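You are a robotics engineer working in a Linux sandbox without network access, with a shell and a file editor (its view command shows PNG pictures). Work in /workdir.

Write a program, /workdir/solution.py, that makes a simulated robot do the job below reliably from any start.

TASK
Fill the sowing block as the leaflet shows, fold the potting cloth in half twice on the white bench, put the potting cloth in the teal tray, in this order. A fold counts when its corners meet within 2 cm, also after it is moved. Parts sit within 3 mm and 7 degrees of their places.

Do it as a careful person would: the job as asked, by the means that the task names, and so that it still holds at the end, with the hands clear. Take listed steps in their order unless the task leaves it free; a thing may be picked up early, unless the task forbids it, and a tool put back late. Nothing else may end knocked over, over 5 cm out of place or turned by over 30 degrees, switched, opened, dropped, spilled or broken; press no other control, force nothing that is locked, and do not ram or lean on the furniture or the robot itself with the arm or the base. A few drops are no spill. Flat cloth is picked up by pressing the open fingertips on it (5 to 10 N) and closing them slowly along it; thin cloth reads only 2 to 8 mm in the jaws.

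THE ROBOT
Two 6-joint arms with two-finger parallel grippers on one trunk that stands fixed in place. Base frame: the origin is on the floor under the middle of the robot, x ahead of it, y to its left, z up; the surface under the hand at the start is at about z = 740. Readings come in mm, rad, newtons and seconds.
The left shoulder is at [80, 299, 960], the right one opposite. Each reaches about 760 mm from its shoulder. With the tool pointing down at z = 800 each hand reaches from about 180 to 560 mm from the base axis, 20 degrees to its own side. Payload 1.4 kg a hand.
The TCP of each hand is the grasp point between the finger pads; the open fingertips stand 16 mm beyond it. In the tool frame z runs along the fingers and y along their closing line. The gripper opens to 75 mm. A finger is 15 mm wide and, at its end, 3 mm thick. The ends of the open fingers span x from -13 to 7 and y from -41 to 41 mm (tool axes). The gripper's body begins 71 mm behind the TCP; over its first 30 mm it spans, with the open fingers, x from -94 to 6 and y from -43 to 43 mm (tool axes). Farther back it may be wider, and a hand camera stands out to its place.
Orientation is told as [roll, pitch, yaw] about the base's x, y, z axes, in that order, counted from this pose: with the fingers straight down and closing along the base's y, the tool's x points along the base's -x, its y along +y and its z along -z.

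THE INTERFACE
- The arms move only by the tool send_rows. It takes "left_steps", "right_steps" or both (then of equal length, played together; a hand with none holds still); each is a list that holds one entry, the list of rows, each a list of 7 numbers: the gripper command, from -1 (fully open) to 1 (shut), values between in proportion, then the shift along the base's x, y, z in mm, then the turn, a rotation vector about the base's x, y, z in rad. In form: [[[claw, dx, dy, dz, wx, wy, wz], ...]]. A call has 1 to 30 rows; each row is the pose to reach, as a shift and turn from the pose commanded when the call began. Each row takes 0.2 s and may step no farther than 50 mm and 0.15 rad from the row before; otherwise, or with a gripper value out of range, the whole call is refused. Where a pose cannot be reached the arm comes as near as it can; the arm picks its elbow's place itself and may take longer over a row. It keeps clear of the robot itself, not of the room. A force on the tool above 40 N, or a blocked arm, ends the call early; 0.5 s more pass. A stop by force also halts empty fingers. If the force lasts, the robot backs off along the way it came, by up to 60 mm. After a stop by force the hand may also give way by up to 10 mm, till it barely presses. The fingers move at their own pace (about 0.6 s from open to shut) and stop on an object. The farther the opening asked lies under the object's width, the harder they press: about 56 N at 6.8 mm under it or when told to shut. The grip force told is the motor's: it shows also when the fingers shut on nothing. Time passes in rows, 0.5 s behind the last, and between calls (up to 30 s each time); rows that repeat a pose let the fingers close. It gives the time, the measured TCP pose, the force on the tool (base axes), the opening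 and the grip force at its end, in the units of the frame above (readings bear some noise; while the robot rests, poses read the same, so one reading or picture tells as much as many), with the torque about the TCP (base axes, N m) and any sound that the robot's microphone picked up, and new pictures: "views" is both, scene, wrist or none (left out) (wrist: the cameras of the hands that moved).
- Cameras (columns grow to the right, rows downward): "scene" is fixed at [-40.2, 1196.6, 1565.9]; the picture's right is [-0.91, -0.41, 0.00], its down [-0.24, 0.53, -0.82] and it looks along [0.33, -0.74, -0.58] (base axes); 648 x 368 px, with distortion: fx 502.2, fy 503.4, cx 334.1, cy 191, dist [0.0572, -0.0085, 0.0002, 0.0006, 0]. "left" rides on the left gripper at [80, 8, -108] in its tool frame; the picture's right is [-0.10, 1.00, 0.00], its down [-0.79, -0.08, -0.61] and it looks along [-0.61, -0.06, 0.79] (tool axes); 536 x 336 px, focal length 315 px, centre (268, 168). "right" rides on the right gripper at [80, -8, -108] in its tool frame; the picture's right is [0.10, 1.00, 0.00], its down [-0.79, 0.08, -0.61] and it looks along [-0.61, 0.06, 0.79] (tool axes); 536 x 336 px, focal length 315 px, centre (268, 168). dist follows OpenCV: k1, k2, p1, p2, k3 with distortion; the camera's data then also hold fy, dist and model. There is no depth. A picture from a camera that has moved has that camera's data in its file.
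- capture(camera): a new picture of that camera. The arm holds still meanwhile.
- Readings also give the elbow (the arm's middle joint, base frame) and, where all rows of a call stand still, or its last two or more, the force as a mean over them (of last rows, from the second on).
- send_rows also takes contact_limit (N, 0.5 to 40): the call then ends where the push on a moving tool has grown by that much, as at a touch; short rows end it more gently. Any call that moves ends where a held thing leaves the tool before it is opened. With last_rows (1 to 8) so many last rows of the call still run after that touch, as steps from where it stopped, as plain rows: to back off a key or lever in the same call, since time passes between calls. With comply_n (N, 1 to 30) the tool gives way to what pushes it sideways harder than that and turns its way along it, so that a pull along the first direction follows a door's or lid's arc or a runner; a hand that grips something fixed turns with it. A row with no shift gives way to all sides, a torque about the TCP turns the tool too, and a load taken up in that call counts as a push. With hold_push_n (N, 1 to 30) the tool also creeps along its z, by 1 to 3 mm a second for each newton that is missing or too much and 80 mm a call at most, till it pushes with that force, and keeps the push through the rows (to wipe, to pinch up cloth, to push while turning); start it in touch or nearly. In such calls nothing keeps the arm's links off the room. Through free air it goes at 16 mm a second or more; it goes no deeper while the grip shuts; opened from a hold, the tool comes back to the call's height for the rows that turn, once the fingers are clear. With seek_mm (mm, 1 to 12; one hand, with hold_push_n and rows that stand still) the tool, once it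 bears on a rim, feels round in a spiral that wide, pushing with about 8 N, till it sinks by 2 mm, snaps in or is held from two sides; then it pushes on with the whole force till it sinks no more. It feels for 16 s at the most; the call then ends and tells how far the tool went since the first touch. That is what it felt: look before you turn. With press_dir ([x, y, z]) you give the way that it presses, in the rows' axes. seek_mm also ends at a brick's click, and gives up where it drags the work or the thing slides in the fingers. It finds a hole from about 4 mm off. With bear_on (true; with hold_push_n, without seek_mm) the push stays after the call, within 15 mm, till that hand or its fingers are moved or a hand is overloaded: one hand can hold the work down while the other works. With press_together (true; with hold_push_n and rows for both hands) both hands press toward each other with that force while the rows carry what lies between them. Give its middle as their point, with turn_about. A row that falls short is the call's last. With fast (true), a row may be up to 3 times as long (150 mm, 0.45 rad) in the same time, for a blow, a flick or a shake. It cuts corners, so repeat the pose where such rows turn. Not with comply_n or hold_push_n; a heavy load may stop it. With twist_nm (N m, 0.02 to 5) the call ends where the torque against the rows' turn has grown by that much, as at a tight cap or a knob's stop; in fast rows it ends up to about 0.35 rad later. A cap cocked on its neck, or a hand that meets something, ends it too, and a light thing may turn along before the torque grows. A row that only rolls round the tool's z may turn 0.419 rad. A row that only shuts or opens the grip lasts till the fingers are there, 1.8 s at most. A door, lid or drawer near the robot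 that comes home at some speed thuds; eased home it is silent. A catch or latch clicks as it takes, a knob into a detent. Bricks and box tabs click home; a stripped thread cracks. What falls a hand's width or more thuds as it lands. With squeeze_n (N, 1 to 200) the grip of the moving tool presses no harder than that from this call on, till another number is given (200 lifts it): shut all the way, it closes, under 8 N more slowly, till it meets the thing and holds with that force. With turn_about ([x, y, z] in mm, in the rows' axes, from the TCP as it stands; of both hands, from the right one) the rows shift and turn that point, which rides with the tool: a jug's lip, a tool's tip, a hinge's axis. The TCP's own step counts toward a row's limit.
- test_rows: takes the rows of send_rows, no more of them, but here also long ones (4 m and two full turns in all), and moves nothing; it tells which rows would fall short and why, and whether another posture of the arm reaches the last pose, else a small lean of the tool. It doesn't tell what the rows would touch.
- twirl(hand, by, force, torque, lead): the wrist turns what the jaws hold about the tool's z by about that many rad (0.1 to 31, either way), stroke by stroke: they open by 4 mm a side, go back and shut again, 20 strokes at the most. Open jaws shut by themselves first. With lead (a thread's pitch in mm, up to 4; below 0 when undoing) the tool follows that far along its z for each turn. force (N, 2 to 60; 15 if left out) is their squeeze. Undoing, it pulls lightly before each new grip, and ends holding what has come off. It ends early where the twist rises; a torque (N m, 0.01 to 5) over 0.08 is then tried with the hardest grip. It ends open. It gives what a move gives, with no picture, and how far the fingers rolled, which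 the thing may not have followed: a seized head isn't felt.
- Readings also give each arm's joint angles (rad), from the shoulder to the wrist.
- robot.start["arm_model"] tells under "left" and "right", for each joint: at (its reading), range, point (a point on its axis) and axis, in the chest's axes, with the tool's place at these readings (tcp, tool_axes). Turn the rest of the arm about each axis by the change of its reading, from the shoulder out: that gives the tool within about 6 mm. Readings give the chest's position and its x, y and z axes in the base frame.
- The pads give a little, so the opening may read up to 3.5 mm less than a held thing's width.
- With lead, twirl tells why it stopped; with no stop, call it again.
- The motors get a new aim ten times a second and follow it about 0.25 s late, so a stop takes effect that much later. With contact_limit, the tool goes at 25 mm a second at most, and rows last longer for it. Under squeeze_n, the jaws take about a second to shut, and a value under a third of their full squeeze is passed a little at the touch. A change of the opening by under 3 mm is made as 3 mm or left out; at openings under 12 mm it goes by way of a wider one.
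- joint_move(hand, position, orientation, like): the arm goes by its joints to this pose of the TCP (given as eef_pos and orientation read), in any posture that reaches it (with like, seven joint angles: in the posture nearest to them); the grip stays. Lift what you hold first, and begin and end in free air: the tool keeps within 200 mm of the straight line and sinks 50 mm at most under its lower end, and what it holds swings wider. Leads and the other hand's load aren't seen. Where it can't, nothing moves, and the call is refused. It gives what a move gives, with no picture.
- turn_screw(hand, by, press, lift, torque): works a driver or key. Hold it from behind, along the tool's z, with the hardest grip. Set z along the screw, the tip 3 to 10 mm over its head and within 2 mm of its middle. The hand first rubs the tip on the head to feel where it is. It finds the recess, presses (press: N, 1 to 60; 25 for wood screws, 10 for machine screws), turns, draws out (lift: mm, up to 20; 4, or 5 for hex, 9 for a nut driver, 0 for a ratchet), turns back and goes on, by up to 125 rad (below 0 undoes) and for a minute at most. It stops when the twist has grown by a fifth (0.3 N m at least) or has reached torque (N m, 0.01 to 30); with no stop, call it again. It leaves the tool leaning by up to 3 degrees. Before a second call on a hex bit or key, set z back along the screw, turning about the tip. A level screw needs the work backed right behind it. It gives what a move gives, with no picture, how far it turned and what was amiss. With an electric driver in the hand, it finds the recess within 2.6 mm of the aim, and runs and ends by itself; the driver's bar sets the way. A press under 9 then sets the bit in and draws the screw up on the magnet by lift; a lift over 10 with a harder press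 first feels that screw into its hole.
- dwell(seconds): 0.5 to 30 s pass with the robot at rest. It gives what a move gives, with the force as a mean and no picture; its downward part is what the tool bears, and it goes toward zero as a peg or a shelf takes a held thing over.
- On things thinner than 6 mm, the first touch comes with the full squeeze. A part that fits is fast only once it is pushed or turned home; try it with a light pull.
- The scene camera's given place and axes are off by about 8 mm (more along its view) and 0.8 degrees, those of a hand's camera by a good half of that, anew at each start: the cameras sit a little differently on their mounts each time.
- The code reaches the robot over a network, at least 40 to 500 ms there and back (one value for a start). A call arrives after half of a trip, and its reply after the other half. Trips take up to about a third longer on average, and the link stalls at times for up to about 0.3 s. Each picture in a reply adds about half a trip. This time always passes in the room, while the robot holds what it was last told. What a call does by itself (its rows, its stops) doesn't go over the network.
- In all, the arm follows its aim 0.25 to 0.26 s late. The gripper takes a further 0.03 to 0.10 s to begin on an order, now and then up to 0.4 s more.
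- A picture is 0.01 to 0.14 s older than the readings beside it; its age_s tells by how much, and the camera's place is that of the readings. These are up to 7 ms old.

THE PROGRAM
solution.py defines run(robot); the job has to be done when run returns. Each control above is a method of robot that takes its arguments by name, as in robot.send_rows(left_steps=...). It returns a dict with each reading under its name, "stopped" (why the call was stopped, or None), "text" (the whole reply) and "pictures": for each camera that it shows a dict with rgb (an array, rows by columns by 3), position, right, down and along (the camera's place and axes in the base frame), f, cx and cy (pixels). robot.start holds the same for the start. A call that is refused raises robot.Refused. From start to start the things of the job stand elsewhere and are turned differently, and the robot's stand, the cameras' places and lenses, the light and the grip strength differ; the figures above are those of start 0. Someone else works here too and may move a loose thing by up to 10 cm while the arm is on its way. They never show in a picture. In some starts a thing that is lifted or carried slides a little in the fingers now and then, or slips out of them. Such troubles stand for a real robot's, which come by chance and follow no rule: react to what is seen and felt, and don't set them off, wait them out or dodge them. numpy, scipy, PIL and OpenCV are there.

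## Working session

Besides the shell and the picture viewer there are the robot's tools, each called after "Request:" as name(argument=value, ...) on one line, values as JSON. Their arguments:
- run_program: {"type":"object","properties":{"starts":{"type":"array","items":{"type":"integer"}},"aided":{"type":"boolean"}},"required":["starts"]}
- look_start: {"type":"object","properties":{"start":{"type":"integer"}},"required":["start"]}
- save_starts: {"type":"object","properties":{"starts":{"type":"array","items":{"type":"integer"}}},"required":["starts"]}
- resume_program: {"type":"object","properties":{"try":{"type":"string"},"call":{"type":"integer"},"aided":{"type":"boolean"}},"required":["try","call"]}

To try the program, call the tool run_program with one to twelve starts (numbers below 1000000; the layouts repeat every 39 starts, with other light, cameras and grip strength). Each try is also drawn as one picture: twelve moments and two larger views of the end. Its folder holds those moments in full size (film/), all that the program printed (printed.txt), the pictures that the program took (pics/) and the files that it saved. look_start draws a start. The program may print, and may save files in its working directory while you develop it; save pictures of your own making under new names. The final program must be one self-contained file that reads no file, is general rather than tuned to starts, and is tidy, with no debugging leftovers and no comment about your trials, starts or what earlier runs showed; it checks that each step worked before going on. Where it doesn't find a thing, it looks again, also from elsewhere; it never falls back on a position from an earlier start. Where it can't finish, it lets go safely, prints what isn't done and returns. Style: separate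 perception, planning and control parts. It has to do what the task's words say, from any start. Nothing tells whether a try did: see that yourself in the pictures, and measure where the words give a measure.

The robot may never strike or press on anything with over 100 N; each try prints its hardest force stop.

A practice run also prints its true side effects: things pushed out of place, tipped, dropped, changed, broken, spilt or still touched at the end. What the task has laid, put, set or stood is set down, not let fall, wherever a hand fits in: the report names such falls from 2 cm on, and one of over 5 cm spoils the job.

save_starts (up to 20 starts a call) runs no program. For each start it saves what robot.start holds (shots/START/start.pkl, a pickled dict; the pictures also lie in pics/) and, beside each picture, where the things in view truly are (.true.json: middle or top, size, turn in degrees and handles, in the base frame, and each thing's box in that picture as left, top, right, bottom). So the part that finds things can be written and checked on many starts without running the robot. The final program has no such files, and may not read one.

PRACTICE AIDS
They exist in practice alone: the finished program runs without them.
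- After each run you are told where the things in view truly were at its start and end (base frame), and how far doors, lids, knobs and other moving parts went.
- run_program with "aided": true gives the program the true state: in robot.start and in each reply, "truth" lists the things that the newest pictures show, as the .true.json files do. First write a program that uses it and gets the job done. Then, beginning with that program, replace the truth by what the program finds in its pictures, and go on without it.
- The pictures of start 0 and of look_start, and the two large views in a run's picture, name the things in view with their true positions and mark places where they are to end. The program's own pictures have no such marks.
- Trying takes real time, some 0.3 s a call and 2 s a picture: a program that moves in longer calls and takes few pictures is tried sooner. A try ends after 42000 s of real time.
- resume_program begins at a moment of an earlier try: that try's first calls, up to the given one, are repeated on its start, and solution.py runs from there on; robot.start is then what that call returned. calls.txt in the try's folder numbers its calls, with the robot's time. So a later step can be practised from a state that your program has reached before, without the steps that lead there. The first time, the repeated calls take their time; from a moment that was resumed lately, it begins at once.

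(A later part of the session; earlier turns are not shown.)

```bash
cd /workdir && cat src/00_head.py src/10_things.py
```

```text
"""Fill the sowing block, fold the potting cloth twice and put it in the teal tray.

Lengths are in mm and angles in rad. Poses are 4x4 matrices, in the base frame unless said otherwise.
The file runs from geometry and the models of the things through perception, planning and control to the job.
"""
import itertools
from dataclasses import dataclass

import cv2
import numpy as np
from scipy.optimize import least_squares
from scipy.spatial.transform import Rotation

DEG = np.pi / 180
UP = np.array([0.0, 0.0, 1.0])


class Failure(Exception):
    """A step that did not work."""


# ======================================================================================================
# Geometry
# ======================================================================================================

def rot(vector):
    return Rotation.from_rotvec(vector).as_matrix()


def rotvec(matrix):
    return Rotation.from_matrix(matrix).as_rotvec()


def unit(vectors):
    return vectors / np.maximum(np.linalg.norm(vectors, axis=-1, keepdims=True), 1e-9)


def wrap(angle):
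    return (angle + np.pi) % (2 * np.pi) - np.pi


def heading(vector):
    return np.arctan2(vector[..., 1], vector[..., 0])


def grid_of(*axes):
    """All combinations of the values on the axes, one to a row."""
    return np.stack(np.meshgrid(*axes, indexing="ij"), -1).reshape(-1, len(axes)).astype(float)


def about(axis, angles):
    """Turns about a coordinate axis, for one angle or an array of them."""
    i, j = (axis + 1) % 3, (axis + 2) % 3
    turns = np.zeros(np.shape(angles) + (3, 3))
    turns[..., axis, axis] = 1
    turns[..., i, i] = turns[..., j, j] = np.cos(angles)
    turns[..., j, i] = np.sin(angles)
    turns[..., i, j] = -np.sin(angles)
    return turns


def pose_of(position, axes=np.eye(3)):
    position = np.asarray(position, float)
    pose = np.zeros(np.broadcast_shapes(position.shape[:-1], axes.shape[:-2]) + (4, 4))
    pose[..., :3, :3], pose[..., :3, 3], pose[..., 3, 3] = axes, position, 1
    return pose


def apply(pose, points):
    """Points given in the pose's frame, in the outer frame; a stack of poses gives a stack of points."""
    points = np.asarray(points, float)
    origin = pose[..., :3, 3] if points.ndim == 1 else pose[..., None, :3, 3]
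    return points @ np.swapaxes(pose[..., :3, :3], -1, -2) + origin


def nudged(pose, twist):
    """The pose shifted by twist[:3] and turned about its own origin by twist[3:], in outer axes."""
    return pose_of(pose[..., :3, 3] + twist[..., :3], rot(twist[..., 3:]) @ pose[..., :3, :3])


def twist_between(start, end):
    turn = end[..., :3, :3] @ np.swapaxes(start[..., :3, :3], -1, -2)
    return np.concatenate([end[..., :3, 3] - start[..., :3, 3], rotvec(turn)], -1)


def shifted(pose, shift):
    return pose_of(pose[..., :3, 3] + shift, pose[..., :3, :3])


def tool_pose(position, yaw=0.0, tilt=0.0, lean=0.0):
    """Fingers down and closing across the yaw; tilt points them ahead, lean to the left."""
    return pose_of(position, about(2, yaw) @ about(0, lean) @ about(1, np.pi - np.asarray(tilt)))


def poses_between(start, end, step, turn=0.11):
    """Evenly spaced poses after start up to end."""
    twist = twist_between(start, end)
    size = np.linalg.norm(twist.reshape(-1, 2, 3), axis=2) / [step, turn]
    return np.array([nudged(start, twist * share) for share in np.linspace(0, 1, int(size.max()) + 2)[1:]])


class Kinematics:
    """An arm as heading, shoulder, elbow, wrist pitch, wrist swing and roll; works on stacks of poses."""

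    LIMITS = np.array([[-2.4, 2.4], [-1.45, 1.95], [0.36, 2.7], [-1.2, 1.72], [-1.45, 1.45], [-1.93, 1.93]])

    def __init__(self, start, side):
        model = start["arm_model"][side]
        points, axes = np.array(model["point"]), np.array(model["axis"])
        wrist = points[5] + axes[5] * ((points[6] - points[5]) @ axes[5])
        self.base = np.array(start["chest position"]) + [points[0, 0], points[0, 1], points[1, 2]]
        self.setback = np.linalg.norm((points[1] - points[0])[:2])
        self.links = np.linalg.norm([points[3] - points[1], points[4] - points[3], wrist - points[4]], axis=1)
        self.hand = np.array(model["tool_axes"]) @ (model["tcp"] - wrist)

    def chain(self, joints):
        """The places of shoulder, elbow, wrist pitch joint and wrist centre."""
        pitch = np.cumsum(joints[..., 1:4], -1)
        zero = np.zeros_like(pitch[..., :1])
        out = self.setback + np.cumsum(np.concatenate([zero, self.links * np.sin(pitch)], -1), -1)
        up = np.cumsum(np.concatenate([zero, self.links * np.cos(pitch)], -1), -1)
        return self.base + np.stack([out * np.cos(joints[..., :1]), out * np.sin(joints[..., :1]), up], -1)

    def forward(self, joints):
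        axes = (about(2, joints[..., 0]) @ about(1, joints[..., 1:4].sum(-1))
                @ about(0, joints[..., 4]) @ about(2, joints[..., 5]))
        return pose_of(self.chain(joints)[..., 3, :] + axes @ self.hand, axes)

    def inverse(self, pose):
        wrist = apply(pose, -self.hand) - self.base
        bearing = heading(wrist)
        axes = about(2, -bearing) @ pose[..., :3, :3]
        pitch = np.arctan2(axes[..., 0, 2], axes[..., 2, 2]) % (2 * np.pi)
        swing = -np.arcsin(np.clip(axes[..., 1, 2], -1, 1))
        roll = np.arctan2(axes[..., 1, 0], axes[..., 1, 1])
        upper, fore, last = self.links
        out = np.hypot(wrist[..., 0], wrist[..., 1]) - self.setback - last * np.sin(pitch)
        up = wrist[..., 2] - last * np.cos(pitch)
        elbow = np.arccos(np.clip((out**2 + up**2 - upper**2 - fore**2) / (2 * upper * fore), -1, 1))
        shoulder = np.arctan2(out, up) - np.arctan2(fore * np.sin(elbow), upper + fore * np.cos(elbow))
        return np.stack([bearing, shoulder, elbow, pitch - shoulder - elbow, swing, roll], -1)

    def levers(self, joints):
        """How hard the hand's weight turns each joint, in units of a 300 mm lever."""
        pose, chain = self.forward(joints), self.chain(joints)
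        arms = apply(pose, [-44.0, 0.0, -130.0])[..., None, :] - chain
        plane = about(2, joints[..., 0])
        swing_axis = (plane @ about(1, joints[..., 1:4].sum(-1)))[..., 0]
        axes = np.stack([plane[..., 1]] * 3 + [swing_axis], -2)
        levers = np.zeros(joints.shape)
        levers[..., 1:5] = (np.cross(arms, -UP) * axes).sum(-1) / 300
        return levers


# ======================================================================================================
# The things: hand, block and parts
# ======================================================================================================

BENCH = 740.0
TRUNK_MIDDLE, TRUNK_HALF = np.array([0.0, 0.0, 827.0]), np.array([160.0, 430.0, 33.0])


def line_points(start, end, step):
    """Points along a line, away from its ends, and its direction at each."""
    start, end = np.asarray(start, float), np.asarray(end, float)
    count = max(2, int(np.linalg.norm(end - start) / step))
    shares = np.arange(1, count + 1)[:, None] / (count + 1)
    return start + (end - start) * shares, np.tile(unit(end - start), (count, 1))


def joined(pieces):
    return tuple(np.concatenate(column) for column in zip(*pieces))


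class Hand:
    """The gripper's shape in the tool frame."""

    OPEN = 75.0
    TIP = 16.0
    FINGER_OUTLINE = np.array([[6.4, 23, -50], [6, 7.2, -11.3], [5.9, 2.4, 16], [5, 0, 16], [-5.2, 0, 16],
                               [-17.2, 0, 2.9], [-40.7, 0, -33]])

    @classmethod
    def outline(cls, gap):
        corners = [(cls.FINGER_OUTLINE + [0, gap / 2, 0]) * [1, side, 1] for side in (1, -1)]
        return joined(line_points(a, b, 2.5) for finger in corners for a, b in zip(finger, finger[1:]))

    @classmethod
    def hulls(cls, gap):
        """Convex pieces that together cover what the hand's own camera sees of it."""
        tip = [[6, 0, 16], [6, 2.4, 16], [-5.2, 0, 16], [-17.2, 0, 2.9], [6, 7.2, -11.3], [6, 0, -11.3], [-27, 0, -12]]
        root = [[6, 7.2, -11.3], [6, 0, -11.3], [-27, 0, -12], [6.4, 23, -50], [6.4, 24, -70], [6, 0, -70], [-65, 0, -70]]
        plate = grid_of([8, -30], [-70, 70], [-63, -75])
        return [(np.array(piece) + [0, gap / 2, 0]) * [1, side, 1] for piece in (tip, root) for side in (1, -1)] + [plate]

    @classmethod
    def balls(cls, gap):
        """Rows of x, y, z and radius that fill the fingers, the body and the camera."""
        rows = []
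        for z in (14.5, 9, 2, -6, -15, -25, -36, -48, -58):
            back = np.interp(z, [-47, -33, -14, 4, 16], [-88, -58, -38, -19, -7])
            radius = np.interp(z, [-50, -11, 16], [23, 7.2, 2.6]) / 2
            for x in np.linspace(back + radius, 6 - radius, int((6 - back) / (4 + radius)) + 1):
                rows += [[x, side * (gap / 2 + radius), z, radius] for side in (1, -1)]
        rows += [[x, y, -77, 15] for x in (-82, -57, -32, -7) for y in (-42, -14, 14, 42)]
        rows += [[x, 0, -122, 9] for x in (0, 18, 36, 54, 72)]
        return np.array(rows + [[90, 0, -122, 24], [-44, 0, -115, 36], [-44, 0, -185, 70]])


class Block:
    """The sowing block. Its frame lies in the middle of its top, with y toward the colour marks."""

    HALF = np.array([128.0, 58.0])
    HEIGHT = 28.0
    TOP = BENCH + HEIGHT
    CHAMFER = 1.2
    HOLE_DEPTH = 18.0
    HOLES = np.array([[x, y, 0.0] for y in (30, -30) for x in (-102, -51, 0, 51, 102)])
    BORES = np.array([24, 24, 24, 24, 24, 38, 32, 28, 31, 26]) / 2
    CORNERS = np.c_[HALF * [[-1, -1], [1, -1], [1, 1], [-1, 1]], np.zeros(4)]

    @classmethod
    def outline(cls, eye):
        """The edges seen from a point: points and directions."""
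        pieces = []
        for a, b in zip(cls.CORNERS, np.roll(cls.CORNERS, -1, 0)):
            pieces.append(line_points(a, b, 4))
            if (eye - a) @ np.cross(b - a, UP) > 0:
                pieces.append(line_points(a - cls.HEIGHT * UP, b - cls.HEIGHT * UP, 4))
        for hole in cls.HOLES[:5]:
            mark = hole + [[-12, 16.5, 0.2], [12, 16.5, 0.2], [12, 25, 0.2], [-12, 25, 0.2]]
            pieces += [line_points(a, b, 3) for a, b in zip(mark, np.roll(mark, -1, 0))]
        turns = about(2, np.arange(32) * np.pi / 16)
        for hole, bore in zip(cls.HOLES, cls.BORES):
            inner = hole + turns[..., 0] * bore - cls.CHAMFER * UP
            covered = ((eye - inner) * turns[..., 0]).sum(1) > (eye - inner)[:, 2]
            pieces.append((np.where(covered[:, None], hole + turns[..., 0] * (bore + cls.CHAMFER), inner), turns[..., 1]))
        return joined(pieces)

    @classmethod
    def hull(cls):
        return np.r_[cls.CORNERS, cls.CORNERS - cls.HEIGHT * UP]

    @classmethod
    def distance(cls, points):
        """Distance from points in the block's frame to its body."""
        beyond = np.abs(points + cls.HEIGHT / 2 * UP) - np.r_[cls.HALF, cls.HEIGHT / 2]
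        return np.linalg.norm(np.maximum(beyond, 0), axis=-1) + np.minimum(beyond.max(-1), 0)
```

```bash
cd /workdir && cat src/60_control.py src/70_survey.py
```

```text
# ======================================================================================================
# Control
# ======================================================================================================

class Arm:
    """One arm's readings and commands. The command leads the wanted joints by the lag that friction causes.

    The load is a list of hulls in the tool frame.
    """

    FRICTION = np.array([1.5, 4.0, 2.0, 0.7, 1.0, 1.2]) / 1000

    def __init__(self, start, side):
        self.side, self.rig = side, Rig(start, side)
        self.kinematics = self.rig.kinematics
        self.touching = True
        self.read(start)
        self.take_stock()
        self.opening, self.load = self.gap, []

    def read(self, reply):
        self.joints = self.kinematics.inverse(read_pose(reply, self.side))
        self.gap = reply[self.side + "_finger_gap"]
        self.force = np.array(reply[self.side + "_contact_force"])
        if not self.touching:
            self.lag = self.command - self.joints

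    def take_stock(self):
        """Go on from where the arm stands, as the robot does after a call that ended early."""
        self.command, self.lag, self.drift = self.joints, np.zeros(6), np.zeros(6)

    @property
    def pose(self):
        return self.rig.tool(self.joints)

    @property
    def wanted(self):
        return self.command - self.lag

    @property
    def goal(self):
        return self.rig.tool(self.wanted)

    def rows(self, commands, gaps):
        origin = self.kinematics.forward(self.command)
        return [[float(np.clip(1 - 2 * gap / Hand.OPEN, -1, 1)), *map(float, twist_between(origin, pose))]
                for pose, gap in zip(self.kinematics.forward(commands), gaps)]


class Body:
    """Moves the arms and takes their pictures."""

    def __init__(self, robot):
        self.robot = robot
        self.left, self.right = self.arms = Arm(robot.start, "left"), Arm(robot.start, "right")

    def read(self, reply):
        for arm in self.arms:
            arm.read(reply)
        return reply

    def play(self, ways, gaps=None, rest=0, touching=False, **options):
        """Lead arms through wanted joint values while their fingers go evenly to new gaps.

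        Tells whether all rows ran. In free air the lag is measured anew at the end.
        """
        count = max(len(way) for way in ways.values())
        tracks = {}
        for arm, way in ways.items():
            way = np.r_[way, np.repeat(way[-1:], count + rest - len(way), 0)]
            ahead = way[np.minimum(np.arange(len(way)) + 1, len(way) - 1)] - np.r_[[arm.wanted], way[:-1]]
            lags = []
            for step in ahead:
                drift = np.where(np.abs(step) > 0.0004, np.sign(step), arm.drift)
                arm.lag, arm.drift = arm.lag + arm.FRICTION * (drift - arm.drift), drift
                lags.append(arm.lag)
            gap = (gaps or {}).get(arm, arm.opening)
            tracks[arm] = way + lags, np.interp(np.arange(1, len(way) + 1), [0, count], [arm.opening, gap])
        for first in range(0, count + rest, 30):
            part = {arm: (commands[first:first + 30], widths[first:first + 30]) for arm, (commands, widths) in tracks.items()}
            steps = {arm.side + "_steps": [arm.rows(*part[arm])] for arm in part}
            reply = self.robot.send_rows(views="none", **steps, **options)
            for arm, (commands, widths) in part.items():
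                arm.command, arm.opening, arm.touching = commands[-1], widths[-1], touching
            self.read(reply)
            if reply["stopped"] or "out of reach" in reply["text"]:
                for arm in part:
                    arm.take_stock()
                return False
        return True

    def allows(self, arm, poses):
        """Whether the robot finds these tool poses within its reach and clear of itself."""
        rows = arm.rows(arm.rig.joints_for(poses), [arm.opening] * len(poses))
        return "short" not in self.robot.test_rows(**{arm.side + "_steps": [rows]})["text"]

    def follow_all(self, courses, step=30.0, gaps=None, **options):
        """Move tools in straight lines through equally many poses each, in step with each other."""
        stops = np.array([[arm.goal, *poses] for arm, poses in courses.items()])
        lines = np.concatenate([poses_between(stops[:, k], stops[:, k + 1], step) for k in range(stops.shape[1] - 1)])
        return self.play({arm: arm.rig.joints_for(lines[:, k]) for k, arm in enumerate(courses)}, gaps, **options)

    def follow(self, arm, poses, step=30.0, **options):
        return self.follow_all({arm: poses}, step, **options)

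    def travel(self, arm, joints, gap=None):
        """Go from one raised posture to another."""
        if np.abs(joints - arm.wanted).max() < 0.02 and gap in (None, arm.opening):
            return True
        return self.play({arm: high_way(arm.kinematics, arm.wanted, joints, arm.load)}, None if gap is None else {arm: gap}, rest=1)

    def settle(self, arm, pose, point, across=0.6, upright=2.0, tries=6):
        """Correct the arm till a point that rides with the tool is where the pose puts it; tells whether it is.

        Small level misses are left to the wrist, whose friction throws the tool off least.
        """
        for _ in range(tries):
            miss = apply(arm.pose, point) - apply(pose, point)
            say('   settle',miss,twist_between(pose,arm.pose)[3:]/DEG)  # DEV
            if np.hypot(*miss[:2]) < across and abs(miss[2]) < upright:
                return True
            steps = np.eye(6)[3:5] * 0.001
            slopes = (apply(arm.rig.tool(arm.joints + steps), point) - apply(arm.pose, point)).T
            turns = np.linalg.solve(slopes[:2], -0.85 * miss[:2])
            if abs(miss[2] + slopes[2] @ turns) < upright and np.abs(turns).max() < 25:
                self.play({arm: (arm.wanted + turns @ steps)[None]}, rest=1)
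            else:
                self.follow(arm, [nudged(arm.pose, 0.8 * twist_between(arm.pose, pose))], 3.0, rest=1)
        return False

    def grip(self, arm, gap, force=200):
        """Open or shut the fingers, and tell the gap that they reach."""
        self.play({arm: arm.wanted[None]}, {arm: gap}, rest=1, touching=True, squeeze_n=force)
        return arm.gap

    def look(self, arm):
        """A picture taken at rest."""
        for _ in range(3):
            before = arm.pose
            self.read(self.robot.dwell(seconds=0.5))
            if np.abs(twist_between(before, arm.pose) * [1, 1, 1, 150, 150, 150]).max() < 1.0:
                break
        return View(self.robot.capture(camera=arm.side)["pictures"][arm.side], arm.rig, arm.joints, arm.gap, arm.load)


# ======================================================================================================
# The job
# ======================================================================================================

class Workplace:
    """What is known of the things on the bench, and the looking that keeps it up to date."""

    def __init__(self, robot):
        self.body = Body(robot)
        self.left, self.right = self.body.arms
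        self.lookouts = {arm: Lookouts(arm.rig) for arm in self.body.arms}
        self.block, self.places, self.seated = None, {}, []
        self.first_views = [View(robot.start["pictures"][arm.side], arm.rig, arm.joints, arm.gap) for arm in self.body.arms]

    def park(self, arm):
        side = np.sign(arm.kinematics.base[1])
        self.body.travel(arm, arm.kinematics.inverse(tool_pose([270, side * 520, 980], side * 0.5, 0.1)))

    def look_from(self, arm, joints, gap=0.0):
        self.body.travel(arm, joints, None if arm.load else gap)
        return self.body.look(arm)

    def fit_mounts(self):
        for arm, view in zip(self.body.arms, self.first_views):
            others = iter(self.lookouts[arm].covering(np.array([[400, arm.kinematics.base[1], BENCH]]), Hand.OPEN, 3))
            while not arm.rig.fit_mount(view):
                joints = next(others, None)
                if joints is None:
                    raise Failure(f"the {arm.side} camera does not show its fingers")
                view = self.look_from(arm, joints, Hand.OPEN)

    def sight_block(self, view):
        """The empty block in a picture of a camera that may be some degrees off; None if it is not there."""
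        def fits():
            if self.block is not None:
                yield align([(view, view.free)], Block.outline, self.block, spread_of(25, 4 * DEG), (9, 6, 4, 3, 2, 1.5))
                yield find_block(view, lambda pose: view.free, self.block[:2, 3], 60, heading(self.block[:3, 0]) + np.arange(-12, 13, 3) * DEG)
            yield find_block(view, lambda pose: view.free, np.array([590, 330]), 240, np.arange(0, 180, 4) * DEG, (0, np.pi))

        return next((fit for fit in fits() if fit.support > 0.72 and fit.count > 200), None)

    def survey(self):
        """Find the block and calibrate both arms on it; gives the left camera's pictures."""
        self.fit_mounts()
        sightings, views = [], []

        def note(view):
            views.append(view)
            fit = self.sight_block(view)
            if fit is not None:
                sightings.append(Sighting(view, fit, sightings[-1].stay if sightings else 0))
                self.block, misses = calibrate(sightings)
                if misses[-1] > 7 and len(sightings) > 1:
                    sightings[-1].stay += 1
                    self.block, misses = calibrate(sightings)
                say('block',round(fit.support,2),fit.count,'stay',sightings[-1].stay,'misses',misses.round(1))  # DEV

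        self.park(self.right)
        area = grid_of(np.arange(450, 760, 40), np.arange(120, 600, 40), [Block.TOP])
        for joints in self.lookouts[self.left].covering(area, 0.0, 5):
            if self.block is None:
                note(self.look_from(self.left, joints))
        if self.block is None:
            raise Failure("the sowing block was not found")
        for arm, count in ((self.left, 7), (self.right, 7)):
            postures = self.lookouts[arm].spread(apply(self.block, np.r_[Block.HOLES, Block.CORNERS]), 0.0, count, [arm.joints])
            for joints in shortest_tour(arm.joints, postures):
                note(self.look_from(arm, joints))
            self.park(arm)
        self.sightings=sightings  # DEV
        for view in views:
            view.place()
        return [view for view in views if view.rig is self.left.rig]


    def obstacles(self, *without):
        places = {**self.places, **{part: seat_of(self.block, part) for part in self.seated}}
        return Obstacles(self.block, {part: pose for part, pose in places.items() if part not in without})

    def usable(self, view, part=None, before=None, block=None):
        """The pixels that neither the load nor another known part covers; with before, only parts nearer than that count."""
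        eye = view.camera[:3, 3]
        reach = np.inf if before is None else np.linalg.norm(before - eye)
        places = {**self.places, **{other: seat_of(self.block if block is None else block, other) for other in self.seated}}
        hulls = [other.hull(pose) for other, pose in places.items() if other is not part and np.linalg.norm(pose[:3, 3] - eye) < reach]
        return view.free_of(hulls + [apply(view.tool, hull) for hull in view.load])

    def find_part(self, part, views, fallen):
        """The best fit and its rating for a part that stands on the bench or, if fallen, stands or lies anywhere."""
        spots = grid_of(np.arange(165, 800, 5), np.arange(-120, 680, 5), [BENCH])
        on_block = Block.distance(apply(np.linalg.inv(self.block), spots + 10 * UP)) < 0
        spots[on_block, 2] = Block.TOP
        sights = [(view, self.usable(view, part)) for view in views]
        count = 10 if "milky" in part.materials else 4
        found = search_part(sights, part, pose_of(spots if fallen else spots[~on_block]), spread_of([5, 5, 0.5], 0.5 * DEG), count)
        if fallen and found[1] < 0.6:
            poses = np.concatenate([pose_of(spots[k % 2::2], about(2, k * np.pi / 12)) @ part.lying() for k in range(24)])
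            lying = search_part(sights[-6:], part, poses, spread_of([5, 5, 2], 5 * DEG), count)
            found = max(found, lying, key=lambda entry: entry[1])
        say('found',part.name,found[0].pose[:3,3],found[0].pose[:3,2],round(found[1],2))  # DEV
        return found

    def look_over(self, points, count, taken=()):
        arm = self.left
        postures = self.lookouts[arm].covering(points, arm.gap if arm.load else 0.0, count, [view.joints for view in taken], arm.load)
        return [self.look_from(arm, joints) for joints in shortest_tour(arm.joints, postures)]

    def look_for_parts(self, views=(), fallen=False, held=None):
        """Look the bench over till all loose parts are found, closer and from other sides where one is in doubt."""
        self.places, views = {}, list(views)
        area = grid_of(np.arange(170, 720, 30), np.arange(40, 620, 30), [BENCH + 40])
        views += self.look_over(area, 5, views)
        for needed in (0.56, 0.52, 0.47, 0.42):
            doubts = []
            for part in sorted(PARTS, key=lambda part: "milky" in part.materials):
                if part not in [*self.seated, *self.places, held]:
                    fit, rating = self.find_part(part, views, fallen or needed < 0.55)
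                    if rating > needed:
                        self.places[part] = fit.pose
                    else:
                        doubts.append(part.hull(fit.pose))
            if not doubts:
                return
            views += self.look_over(area * [1, 1.25, 1] - [0, 130, 0], 3, views) + self.look_over(np.concatenate(doubts), 2, views)

    def look_for_block(self):
        """Find the block near where it was, with whatever sits in it."""
        views = []
        for count in range(5):
            around = self.block[:3, 3] + level_shifts(120 + 20 * count, 30)
            views += self.look_over(around, 1, views)
            view = views[-1]
            yaws = heading(self.block[:3, 0]) + np.arange(-45, 46, 3) * DEG

            def usable_at(pose):
                return self.usable(view, block=pose_of([0, 0, 0]) if pose is None else pose)

            fit = align([(view, usable_at(self.block))], Block.outline, self.block, spread_of(5, DEG), (9, 6, 4, 3, 2, 1.5))
            if fit.support < 0.7:
                fit = find_block(view, usable_at, self.block[:2, 3], 140, yaws)
            say('block again',fit.pose[:3,3],round(fit.support,2),fit.count); mark(view,'block',Block.outline,fit.pose)  # DEV
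            if fit.support > 0.7 and fit.count > 100:
                self.block = levelled(fit.pose)
                return views
        raise Failure("the sowing block was not found again")

    def check_seated(self):
        """Look at the block from three sides and strike off the parts that do not sit in their holes."""
        views = self.look_for_block()
        views += self.look_over(apply(self.block, Block.HOLES + 30 * UP), 3, views)
        for part in list(self.seated):
            seat = seat_of(self.block, part)
            sights = [(view, self.usable(view, part, seat[:3, 3])) for view in views]
            fit, rating = fit_part(sights, part, seat, spread_of(2, DEG), Block.HOLE_DEPTH + 2)
            miss = twist_between(seat, fit.pose)
            say('seated',part.name,miss/[1,1,1,DEG,DEG,DEG],round(fit.support,2),round(rating,2))  # DEV
            if rating < 0.3 or np.linalg.norm(miss[:3]) > 6:
                self.seated.remove(part)
        return views

    def refit_part(self, part, view):
        """The part's pose in a close picture, or as known if too little of it shows; raises if it is not there."""
        pose = self.obstacles().places[part]
        usable = self.usable(view, part, pose[:3, 3])
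        if shown_share(view, usable, part, pose) < 0.4:
            say('  refit',part.name,'hidden'); mark(view,'part',part.outline,pose,usable)  # DEV
            return pose
        sunk = (Block.HOLE_DEPTH + 2) * (part in self.seated)
        guess = snap(view, usable, lambda eye: part.outline(eye, sunk), pose, level_shifts(7, 0.5))[0]
        fit, rating = fit_part([(view, usable)], part, guess, spread_of([2, 2, 0.7], DEG if pose[2, 2] > 0.95 else 3 * DEG), sunk)
        say('  refit',part.name,twist_between(pose,fit.pose)/[1,1,1,DEG,DEG,DEG],round(rating,2),round(fit.support,2),fit.count); mark(view,'part',part.outline,fit.pose,usable)  # DEV
        if fit.support < 0.42 or rating < 0.22:
            raise Failure(f"the {part.name} is not where it was")
        upright = fit.pose[2, 2] > np.cos(2 * DEG)
        return pose_of(fit.pose[:3, 3]) if upright else fit.pose

    def refit_block(self, view):
        """The block's pose in a close picture, which also updates its place; raises if it is not where it was."""
        usable = self.usable(view)
        fit = align([(view, usable)], Block.outline, self.block, spread_of([2, 2, 0.4], np.array([0.15, 0.15, 0.5]) * DEG), (9, 6, 4, 3, 2, 1.5))
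        say('  block',twist_between(self.block,fit.pose)/[1,1,1,DEG,DEG,DEG],round(fit.support,2),fit.count); mark(view,'block',Block.outline,fit.pose,usable)  # DEV
        if fit.support < 0.5:
            raise Failure("the block is not where it was")
        self.block = levelled(fit.pose)
        return fit.pose
```

```bash
cd /workdir && cat dev/cx.py dev/x6.py dev/devhead.py dev/build.sh
```

```text
# cloth experiment helpers (truth based)
TILTS=np.arange(-24,49,4)*DEG
TIPS=grid_of([-5.2,5.9],[-4,4],[16])
def tip_pose(tip,axes):
    low=(TIPS-[0,0,16])@np.swapaxes(axes,-1,-2)
    return pose_of(tip-axes[...,2]*16-low[...,2].min(-1)[...,None]*UP,axes)
def cost_of(arm,poses,gap=20):
    q=arm.rig.joints_for(poses)
    return 100*~reachable(arm.kinematics,q)+2*soft(q[...,2],.75,.36)+20*soft(body_clearance(arm.kinematics,q,gap),12,0)+soft(q[...,3],1.62,1.72)
def tilted(arm,tips,base,axis,liked=0.0,first=None,gap=20):
    tips=np.array(tips,float); poses=tip_pose(tips[:,None],rot(TILTS[:,None]*axis)@base)
    cost=np.abs(TILTS-np.reshape(liked,(-1,1)))+cost_of(arm,poses,gap)
    ch=np.abs(TILTS[:,None]-TILTS); ch=.5*ch+30*(ch>9*DEG)
    tot=cost[0]+(0 if first is None else 30*(np.abs(TILTS-first)>9*DEG)); back=[]
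    for c in cost[1:]:
        m=tot[None]+ch; back.append(m.argmin(1)); tot=m.min(1)+c
    k=[tot.argmin()]
    for b in back[::-1]: k.append(b[k[-1]])
    k=k[::-1]; tot.min()>25 and say('   tilts',arm.side,(TILTS[k]/DEG).round().astype(int).tolist(),'cost',round(tot.min(),1))
    if tot.min()>100: raise Failure('unreachable')
    return poses[np.arange(len(tips)),k],TILTS[k[-1]]
STIFF=np.array([80,80,80,12,12,12.])
def bearing(arm,q,force):
    h=lambda q:apply(arm.kinematics.forward(q),[0,0,16])[...,2]
    return -force*(h(q[...,None,:]+np.eye(6)*1e-4)-h(q)[...,None])/1e-4/1000/STIFF
def tip_of(arm): return apply(arm.pose,[0,0,16])
def dense(pts,step):
    pts=np.array(pts,float); return np.concatenate([np.linspace(a,b,int(np.linalg.norm(b[...,:3]-a[...,:3],axis=-1).max()/step)+2)[1:] for a,b in zip(pts,pts[1:])])
class X:
    def __init__(s,robot): s.robot,s.W=begin(robot); s.B=s.W.body; s.L,s.R=s.B.arms; s.base={}; s.angles=(-4,4); s.tip={}; s.tilt={}
    def shot(s,tag,*arms,quiet=False):
        s.B.read(s.robot.dwell(seconds=.5)); s.robot.capture(camera='scene'); n=_CLOCK[0]
        for a in arms: s.robot.capture(camera=a.side)
        t=s.robot.T['potting cloth']; C=np.array(t['own_corners']); s.top=t['top_z']-740
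        quiet or say('SHOT',tag,n,' '.join('%d,%d,%d'%tuple(c-[0,0,740]) for c in C),'top',int(s.top),'g',s.L.gap,s.R.gap); return C
    def go(s,way,axis,step=15,**k):
        """way: arm -> [(tip, liked tilt)]"""
        arms=list(way); pts=dense(np.stack([[np.r_[s.tip[a],s.tilt[a]],*[np.r_[p,t*DEG] for p,t in way[a]]] for a in arms],1),step); P={}
        for i,a in enumerate(arms): P[a],s.tilt[a]=tilted(a,pts[:,i,:3],s.base[a],axis,pts[:,i,3],s.tilt[a]); s.tip[a]=pts[-1,i,:3]
        return s.B.follow_all(P,45,**k)
    def above(s,spots,yaws,gap,h=110,liked=0):
        P={}; gap=gap if isinstance(gap,dict) else {a:gap for a in spots}
        for a,p in spots.items():
            p=np.r_[p[:2],741]; axes=tool_pose(np.zeros(3),yaws[a],TILTS)[:,:3,:3]; poses=tip_pose((p+np.linspace(h,0,5)[:,None]*UP)[:,None],axes)
            c=cost_of(a,poses,gap[a]).max(0)+np.abs(TILTS-liked*DEG); k=c.argmin(); P[a]=poses[:,k]; s.base[a]=axes[k]; s.tip[a]=p; s.tilt[a]=0
            if abs(TILTS[k]/DEG-liked)>3: say('  lean',a.side,round(TILTS[k]/DEG),round(c[k],1))
            if c[k]>50: raise Failure('unreachable')
        s.B.play({a:high_way(a.kinematics,a.wanted,a.rig.joints_for(P[a][0])) for a in P},gap)
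        s.B.follow_all({a:[*P[a][1:-1],shifted(P[a][-1],10*UP)] for a in P},18,rest=1)
        for a in P: s.B.settle(a,shifted(P[a][-1],10*UP),[0,0,16],1.0,4)
        return {a:P[a][-1] for a in P}
    def press(s,P,force):
        s.B.follow_all({a:[P[a]] for a in P},6,touching=True); s.q={a:a.wanted for a in P}
        s.B.play({a:s.q[a]+np.linspace(0,1,int(force/3)+2)[1:,None]*bearing(a,s.q[a],force) for a in P},rest=2,touching=True)
    def level(s,P,force,angles=(-4,-2,0,2,4,0)):
        def lean(a,t): c=apply(P[a],[0,0,16]); return pose_of(c,rot(t*unit(np.cross(P[a][:3,1],UP))))@pose_of(-c)@P[a]
        def go(T):
            s.q={a:a.rig.joints_for(lean(a,T[a])) for a in P}; s.B.play({a:np.linspace(a.wanted,s.q[a]+bearing(a,s.q[a],force),4)[1:] for a in P},rest=2,touching=True)
        rec={a:[] for a in P}
        for t in angles:
            go({a:t*DEG for a in P})
            for a in P: rec[a].append((np.arcsin(a.pose[2,1]),tip_of(a)[2]-apply(P[a],[0,0,16])[2]))
        eps={}
        for a in P:
            r=np.array(rec[a]); lo,hi=r[r[:,0].argmin()],r[r[:,0].argmax()]; eps[a]=(lo[0]+hi[0])/2-(hi[1]-lo[1])/(a.gap+2.4)
            say('  V',a.side[0],' '.join('%.1f:%.1f'%(t/DEG,h) for t,h in r)*(len(r)>2),'eps',round(eps[a]/DEG,1))
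        go(eps); P.update({a:lean(a,eps[a]) for a in P})
    def ease(s,P,force): s.B.play({a:s.q[a]+np.linspace(1,0,int(force/4)+2)[1:,None]*bearing(a,s.q[a],force) for a in P},touching=True)
    def pinch(s,P,force=12,lift=10,rate=7,check=True):
        s.press(P,force); s.level(P,force,s.angles); f=[a.force.round().tolist() for a in P]; z=[(tip_of(a)-apply(P[a],[0,0,16])).round().tolist() for a in P]; lv=[round(np.arcsin(a.pose[2,1])/DEG,1) for a in P]
        for _ in range(4):
            n=max(1,int(min(a.opening for a in P)/rate))
            if s.B.play({a:np.tile(s.q[a]+bearing(a,s.q[a],force),(n,1)) for a in P},{a:0 for a in P},rest=3,touching=True): break
            s.B.play({a:np.linspace(a.wanted,s.q[a]+bearing(a,s.q[a],force),5)[1:] for a in P},{a:a.gap for a in P},rest=1,touching=True); say('  again at',[a.gap for a in P])
        g=[a.gap for a in P]; z2=[(tip_of(a)-apply(P[a],[0,0,16])).round().tolist() for a in P]
        if lift:
            s.ease(P,force); s.B.follow_all({a:[shifted(P[a],lift*UP)] for a in P},8,touching=True,rest=1)
            for a in P: s.tip[a]=s.tip[a]+lift*UP
        say('  pinch f',str([z,z2]).replace('.0','').replace(' ',''),'lv',*lv,'gap',*g)
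        if check and not all(a.gap>.7 for a in P): s.shot('missed',*P); raise Failure('missed')
    def release(s,arms,gap=25,back=35):
        s.B.play({a:a.wanted[None] for a in arms},{a:gap for a in arms},rest=1,touching=True)
        s.B.follow_all({a:[a.goal@pose_of([0,0,-back]),shifted(a.goal@pose_of([0,0,-back]),80*UP)] for a in arms},12)
    def overview(s,tag,c):
        q=s.W.lookouts[s.R].covering(np.r_[c[:2],741]+level_shifts(120,30),0.,1)[0]
        s.W.park(s.L); s.B.travel(s.R,q,0.); return s.shot(tag,s.R)
def spread(C): return np.linalg.norm(C[:,None]-C,axis=2).max().round()
def flat(C): return C*[1,1,0]+741*UP
def spin(x,c,turn,to,press=6,gap=75,arm=None,along=0.0):
    a=arm or x.R; x.W.park(x.L if a is x.R else x.R); yaw=along
    P=x.above({a:c},{a:yaw},gap)[a]; D={a:P}; x.press(D,press); x.level(D,press,(-3,3)); P=D[a]; f=a.force
    way=np.array([pose_of(c+(to-c)*s,about(2,turn*s))@pose_of(-c)@P for s in np.linspace(0,1,int(max(abs(turn)/.08,np.linalg.norm(to-c)/8))+2)[1:]]); q=a.rig.joints_for(way)
    x.B.play({a:q+bearing(a,q,press)},rest=1,touching=True); say('  spin cost',cost_of(a,way,gap).max().round(1))
    x.q={a:q[-1]}; x.ease([a],press); x.B.follow(a,[shifted(a.goal,110*UP)],15); return x.shot('spun',a)
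def pairs(C): return np.linalg.norm(C[[0,1]]-C[[3,2]],axis=1).round()
def lift_fold(x,tag,c,ex,half,gaps,length,tau,to,theta=0,endtilt=36,force=12,skim=50,slope=37,tail=20,zend=8,stretch=0):
    L,R=x.L,x.R; sg={L:1,R:-1}; ey=np.cross(UP,ex); gap=dict(zip((L,R),gaps))
    P=x.above({a:c+sg[a]*ey*half for a in sg},{a:heading(-sg[a]*ey) for a in sg},gap,liked=tau); x.pinch(P,force)
    C=x.shot('pinched'+tag,L,R); say('   legs',[round((C[i]-c)@ex) for i in range(4)])
    ell=length-max(gaps)/2; half+=stretch; dz={a:(max(gaps)-gap[a])/2 for a in sg}; high=ell+45
    x.go({a:[(c+sg[a]*ey*half+(high+dz[a])*UP,0)] for a in sg},-ey)
    end=np.r_[to,741]; turn=theta*DEG-heading(ex); fx=about(2,turn)@ex; fy=np.cross(UP,fx); top=c+high*UP; run=tail+(ell-25-22)/np.tan(slope*DEG)
    x.B.follow_all({a:[pose_of(top,about(2,turn*s))@pose_of(-top)@a.goal for s in np.linspace(0,1,7)[1:]] for a in sg},12)
    for a in sg: x.base[a]=about(2,turn)@x.base[a]; x.tip[a]=top+sg[a]*fy*half+dz[a]*UP
    at=lambda pts:{a:[(end+fx*(px-dz[a]*(pz<40))+sg[a]*fy*half+(pz+dz[a]*(pz>40))*UP,t) for px,pz,t in pts] for a in sg}
    x.go(at([(run+skim+30,high,0)]),-fy); x.shot('hang'+tag,R)
    x.go(at([(run+skim+30,ell+10,0),(run+skim,ell-20,4),(run,ell-25,12),(tail,22,endtilt),(0,zend,endtilt)]),-fy); C=x.shot('laid'+tag,L,R); x.frame=(end,fx,fy); return C
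def frame_of(C): C=flat(C); ey=unit(C[0]+C[3]-C[1]-C[2]); return C.mean(0),np.cross(ey,UP),ey
def tray_frame(x):
    t=x.robot.T['teal tray']; d=about(2,(t['yaw']+np.arange(4)*90)*DEG)[...,0]; k=(d@unit(np.array([.15,-1,0]))).argmax()
    return np.r_[t['top'][:2],741],d[k],t['size'][k%2]/2
def transfer(x,g,d,high=65,gap=62,force=10,lam=28):
    """g: where the inner finger goes; d: toward the fold edge"""
    R=x.R; mid,td,half=tray_frame(x); P=x.above({R:g+d*gap/2},{R:heading(d)+90*DEG},gap); x.press(P,force); n=int(gap/7)
    q=R.rig.joints_for(shifted(P[R],-d*np.linspace(0,gap/2,n+1)[1:,None]))
    x.B.play({R:q+bearing(R,q,force)},{R:0},rest=3,touching=True) or x.B.play({R:R.wanted[None]},{R:0},rest=2,touching=True)
    x.q={R:q[-1]}; x.ease(P,force); C=x.shot('gripped',R); say('RESULT gripped',spread(C),R.gap); x.tip[R]=g; ax=np.cross(UP,d)
    x.go({R:[(g+d*15+high*UP,lam)]},ax); x.shot('lifted',R)
    x.go({R:[(mid-td*(half-30)+high*UP,lam)]},ax); x.shot('rim',R)
    x.go({R:[(mid+td*25+high*UP,lam)]},ax); x.shot('over',R)
    x.go({R:[(mid+td*(half-42)+30*UP,lam),(mid+td*(half-38)+12*UP,lam)]},ax); C=x.shot('in',R); say('RESULT in',spread(C))
    x.release([R],30); C=x.overview('tray',mid); say('RESULT3',spread(C),'corner at',((C.mean(0)-mid)@td).round(),half)
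V={6:dict(y=-70,gaps=(60,60),force=18),16:dict(y=-80,off=72,gaps=(60,60),force=18,high=50),13:dict(y=-40,off=93,half=63,gaps=(62,62),force=18),11:dict(y=-80,gaps=(50,50),force=20,high=80),12:dict(y=-95,gaps=(70,70),force=15)}
def run(robot):
    x=X(robot); v=dict(V[x.W.number]); say(v); y=v.pop('y'); edge=x.robot.T['white bench']['top'][0]-345; X1=max(edge+35,285); L,R=x.L,x.R; high=v.pop('high',65)
    try:
        c,ex,ey=frame_of(x.shot('start')); to=np.array([max(edge+175,390),y,741]); C=spin(x,c-ex*40,-heading(ex),to-[40,0,0],along=20*DEG); c,ex,ey=frame_of(C); x.angles=(-4,-2,0,2,4,0)
        lift_fold(x,'1',c,ex,132,(48,48),171,12,[X1,y]); x.release([x.L,x.R]); C=x.shot('fold1',x.R); c,ex,ey=frame_of(C); say('RESULT1',np.round([(C[0]-C[3])@ex,(C[0]-C[3])@ey,(C[1]-C[2])@ex,(C[1]-C[2])@ey])); x.angles=(-4,4)
        for k in range(2):
            C=spin(x,c-ex*84,90*DEG-heading(ex),np.array([max(edge+165,380),y,741]),along=10*DEG-30*DEG*(k==0),press=10); c,ex,ey=frame_of(C); say('RESULT spin',pairs(C),round(heading(ex)/DEG))
            if abs(heading(ex)-90*DEG)<7*DEG: break
        C=lift_fold(x,'2',c-ex*v.pop('off',84),-ey,v.pop('half',55),v.pop('gaps',(70,70)),162,28,[max(X1,310),y],**v); say('RESULT2 held',spread(C))
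        x.release([L,R]); C=x.shot('fold2',L,R); say('RESULT2',spread(C)); end,fx,fy=x.frame; mid,td,half=tray_frame(x)
        if spread(C)>45: return
        c=flat(C).mean(0)-fx*78-fy*80; to=mid-td*(half+125); to[0]=max(to[0],edge+100); D=spin(x,c,wrap(heading(td)-heading(-fx)),to,along=-45*DEG,press=10); say('RESULT spun packet',spread(D))
        d=unit(to-flat(D).mean(0)); d=about(2,heading(-fx)-heading(fx*-78-fy*80))@d; say('  d',round(heading(d)/DEG),round(heading(td)/DEG)); transfer(x,to+d*38,d,high)
    except Exception: say('FAILED',traceback.format_exc()[-200:]); x.shot('end',x.R)
import pickle, time, traceback
_TXT=open('log.txt','w'); _CLOCK=[0,0]; LIMIT=[1300]
def say(*a): print(f'[{_CLOCK[0]} {_CLOCK[1]:.0f}s]',*a,file=_TXT,flush=True)
np.set_printoptions(precision=2,suppress=True,linewidth=200)
class Recorder:
    def __init__(s,robot):
        s.robot=robot; s.start=robot.start; s.Refused=robot.Refused; s.f=open('log.pkl','wb'); pickle.dump(('start',{},robot.start),s.f); s.T={}; s.note(robot.start)
    def note(s,r):
        for t in r.get('truth',[]): s.T.setdefault(t['name'],{}).update(t)
    def __getattr__(s,n):
        def call(**k):
            r=getattr(s.robot,n)(**k); pickle.dump((n,k,r),s.f); s.f.flush(); _CLOCK[0]+=1; _CLOCK[1]=r.get('time_s',_CLOCK[1]); s.note(r); s.last=r
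            if _CLOCK[1]>LIMIT[0]: LIMIT[0]=1e9; raise TimeoutError('dev limit')
            if r.get('stopped') or (n=='send_rows' and 'out of reach' in r['text']): say('STOP',r['stopped'] or [l[:5]+l[l.find('(row'):] for l in r['text'].split(chr(10)) if 'out of reach' in l])
            return r
        return call
def mark(view,tag,outline=None,pose=None,usable=None,pts=()):
    im=(view.edges**2-8).clip(0,255)
    if usable is not None: im[usable<.5]=im[usable<.5]*[1,.75,1]+[20,0,20]
    im=im.clip(0,255).astype(np.uint8)
    if outline is not None: pts=apply(pose,outline(apply(np.linalg.inv(pose),view.camera[:3,3]))[0])
    for u in (view.project(np.array(pts))+.5 if len(pts) else ()):
        if 0<=u[0]<im.shape[1] and 0<=u[1]<im.shape[0]: im[int(u[1]),int(u[0])]=(0,255,255)
    cv2.imwrite(f'm{_CLOCK[0]:04d}_{tag}.jpg',np.ascontiguousarray(im[::-1,::-1,::-1]),[1,92])
#!/bin/bash
# build.sh [experiment.py] : dev build with recorder;  build.sh final : tidy build
cd /workdir
if [ "$1" = final ]; then cat src/*.py | grep -v '# DEV$' > solution.py; else
cat src/*.py dev/devhead.py > dev/lib.py
if [ -n "$1" ]; then (cd dev; cat lib.py cals.py "$@") > solution.py; else cat dev/lib.py dev/devrun.py > solution.py; fi; fi
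python3 -m py_compile solution.py
```

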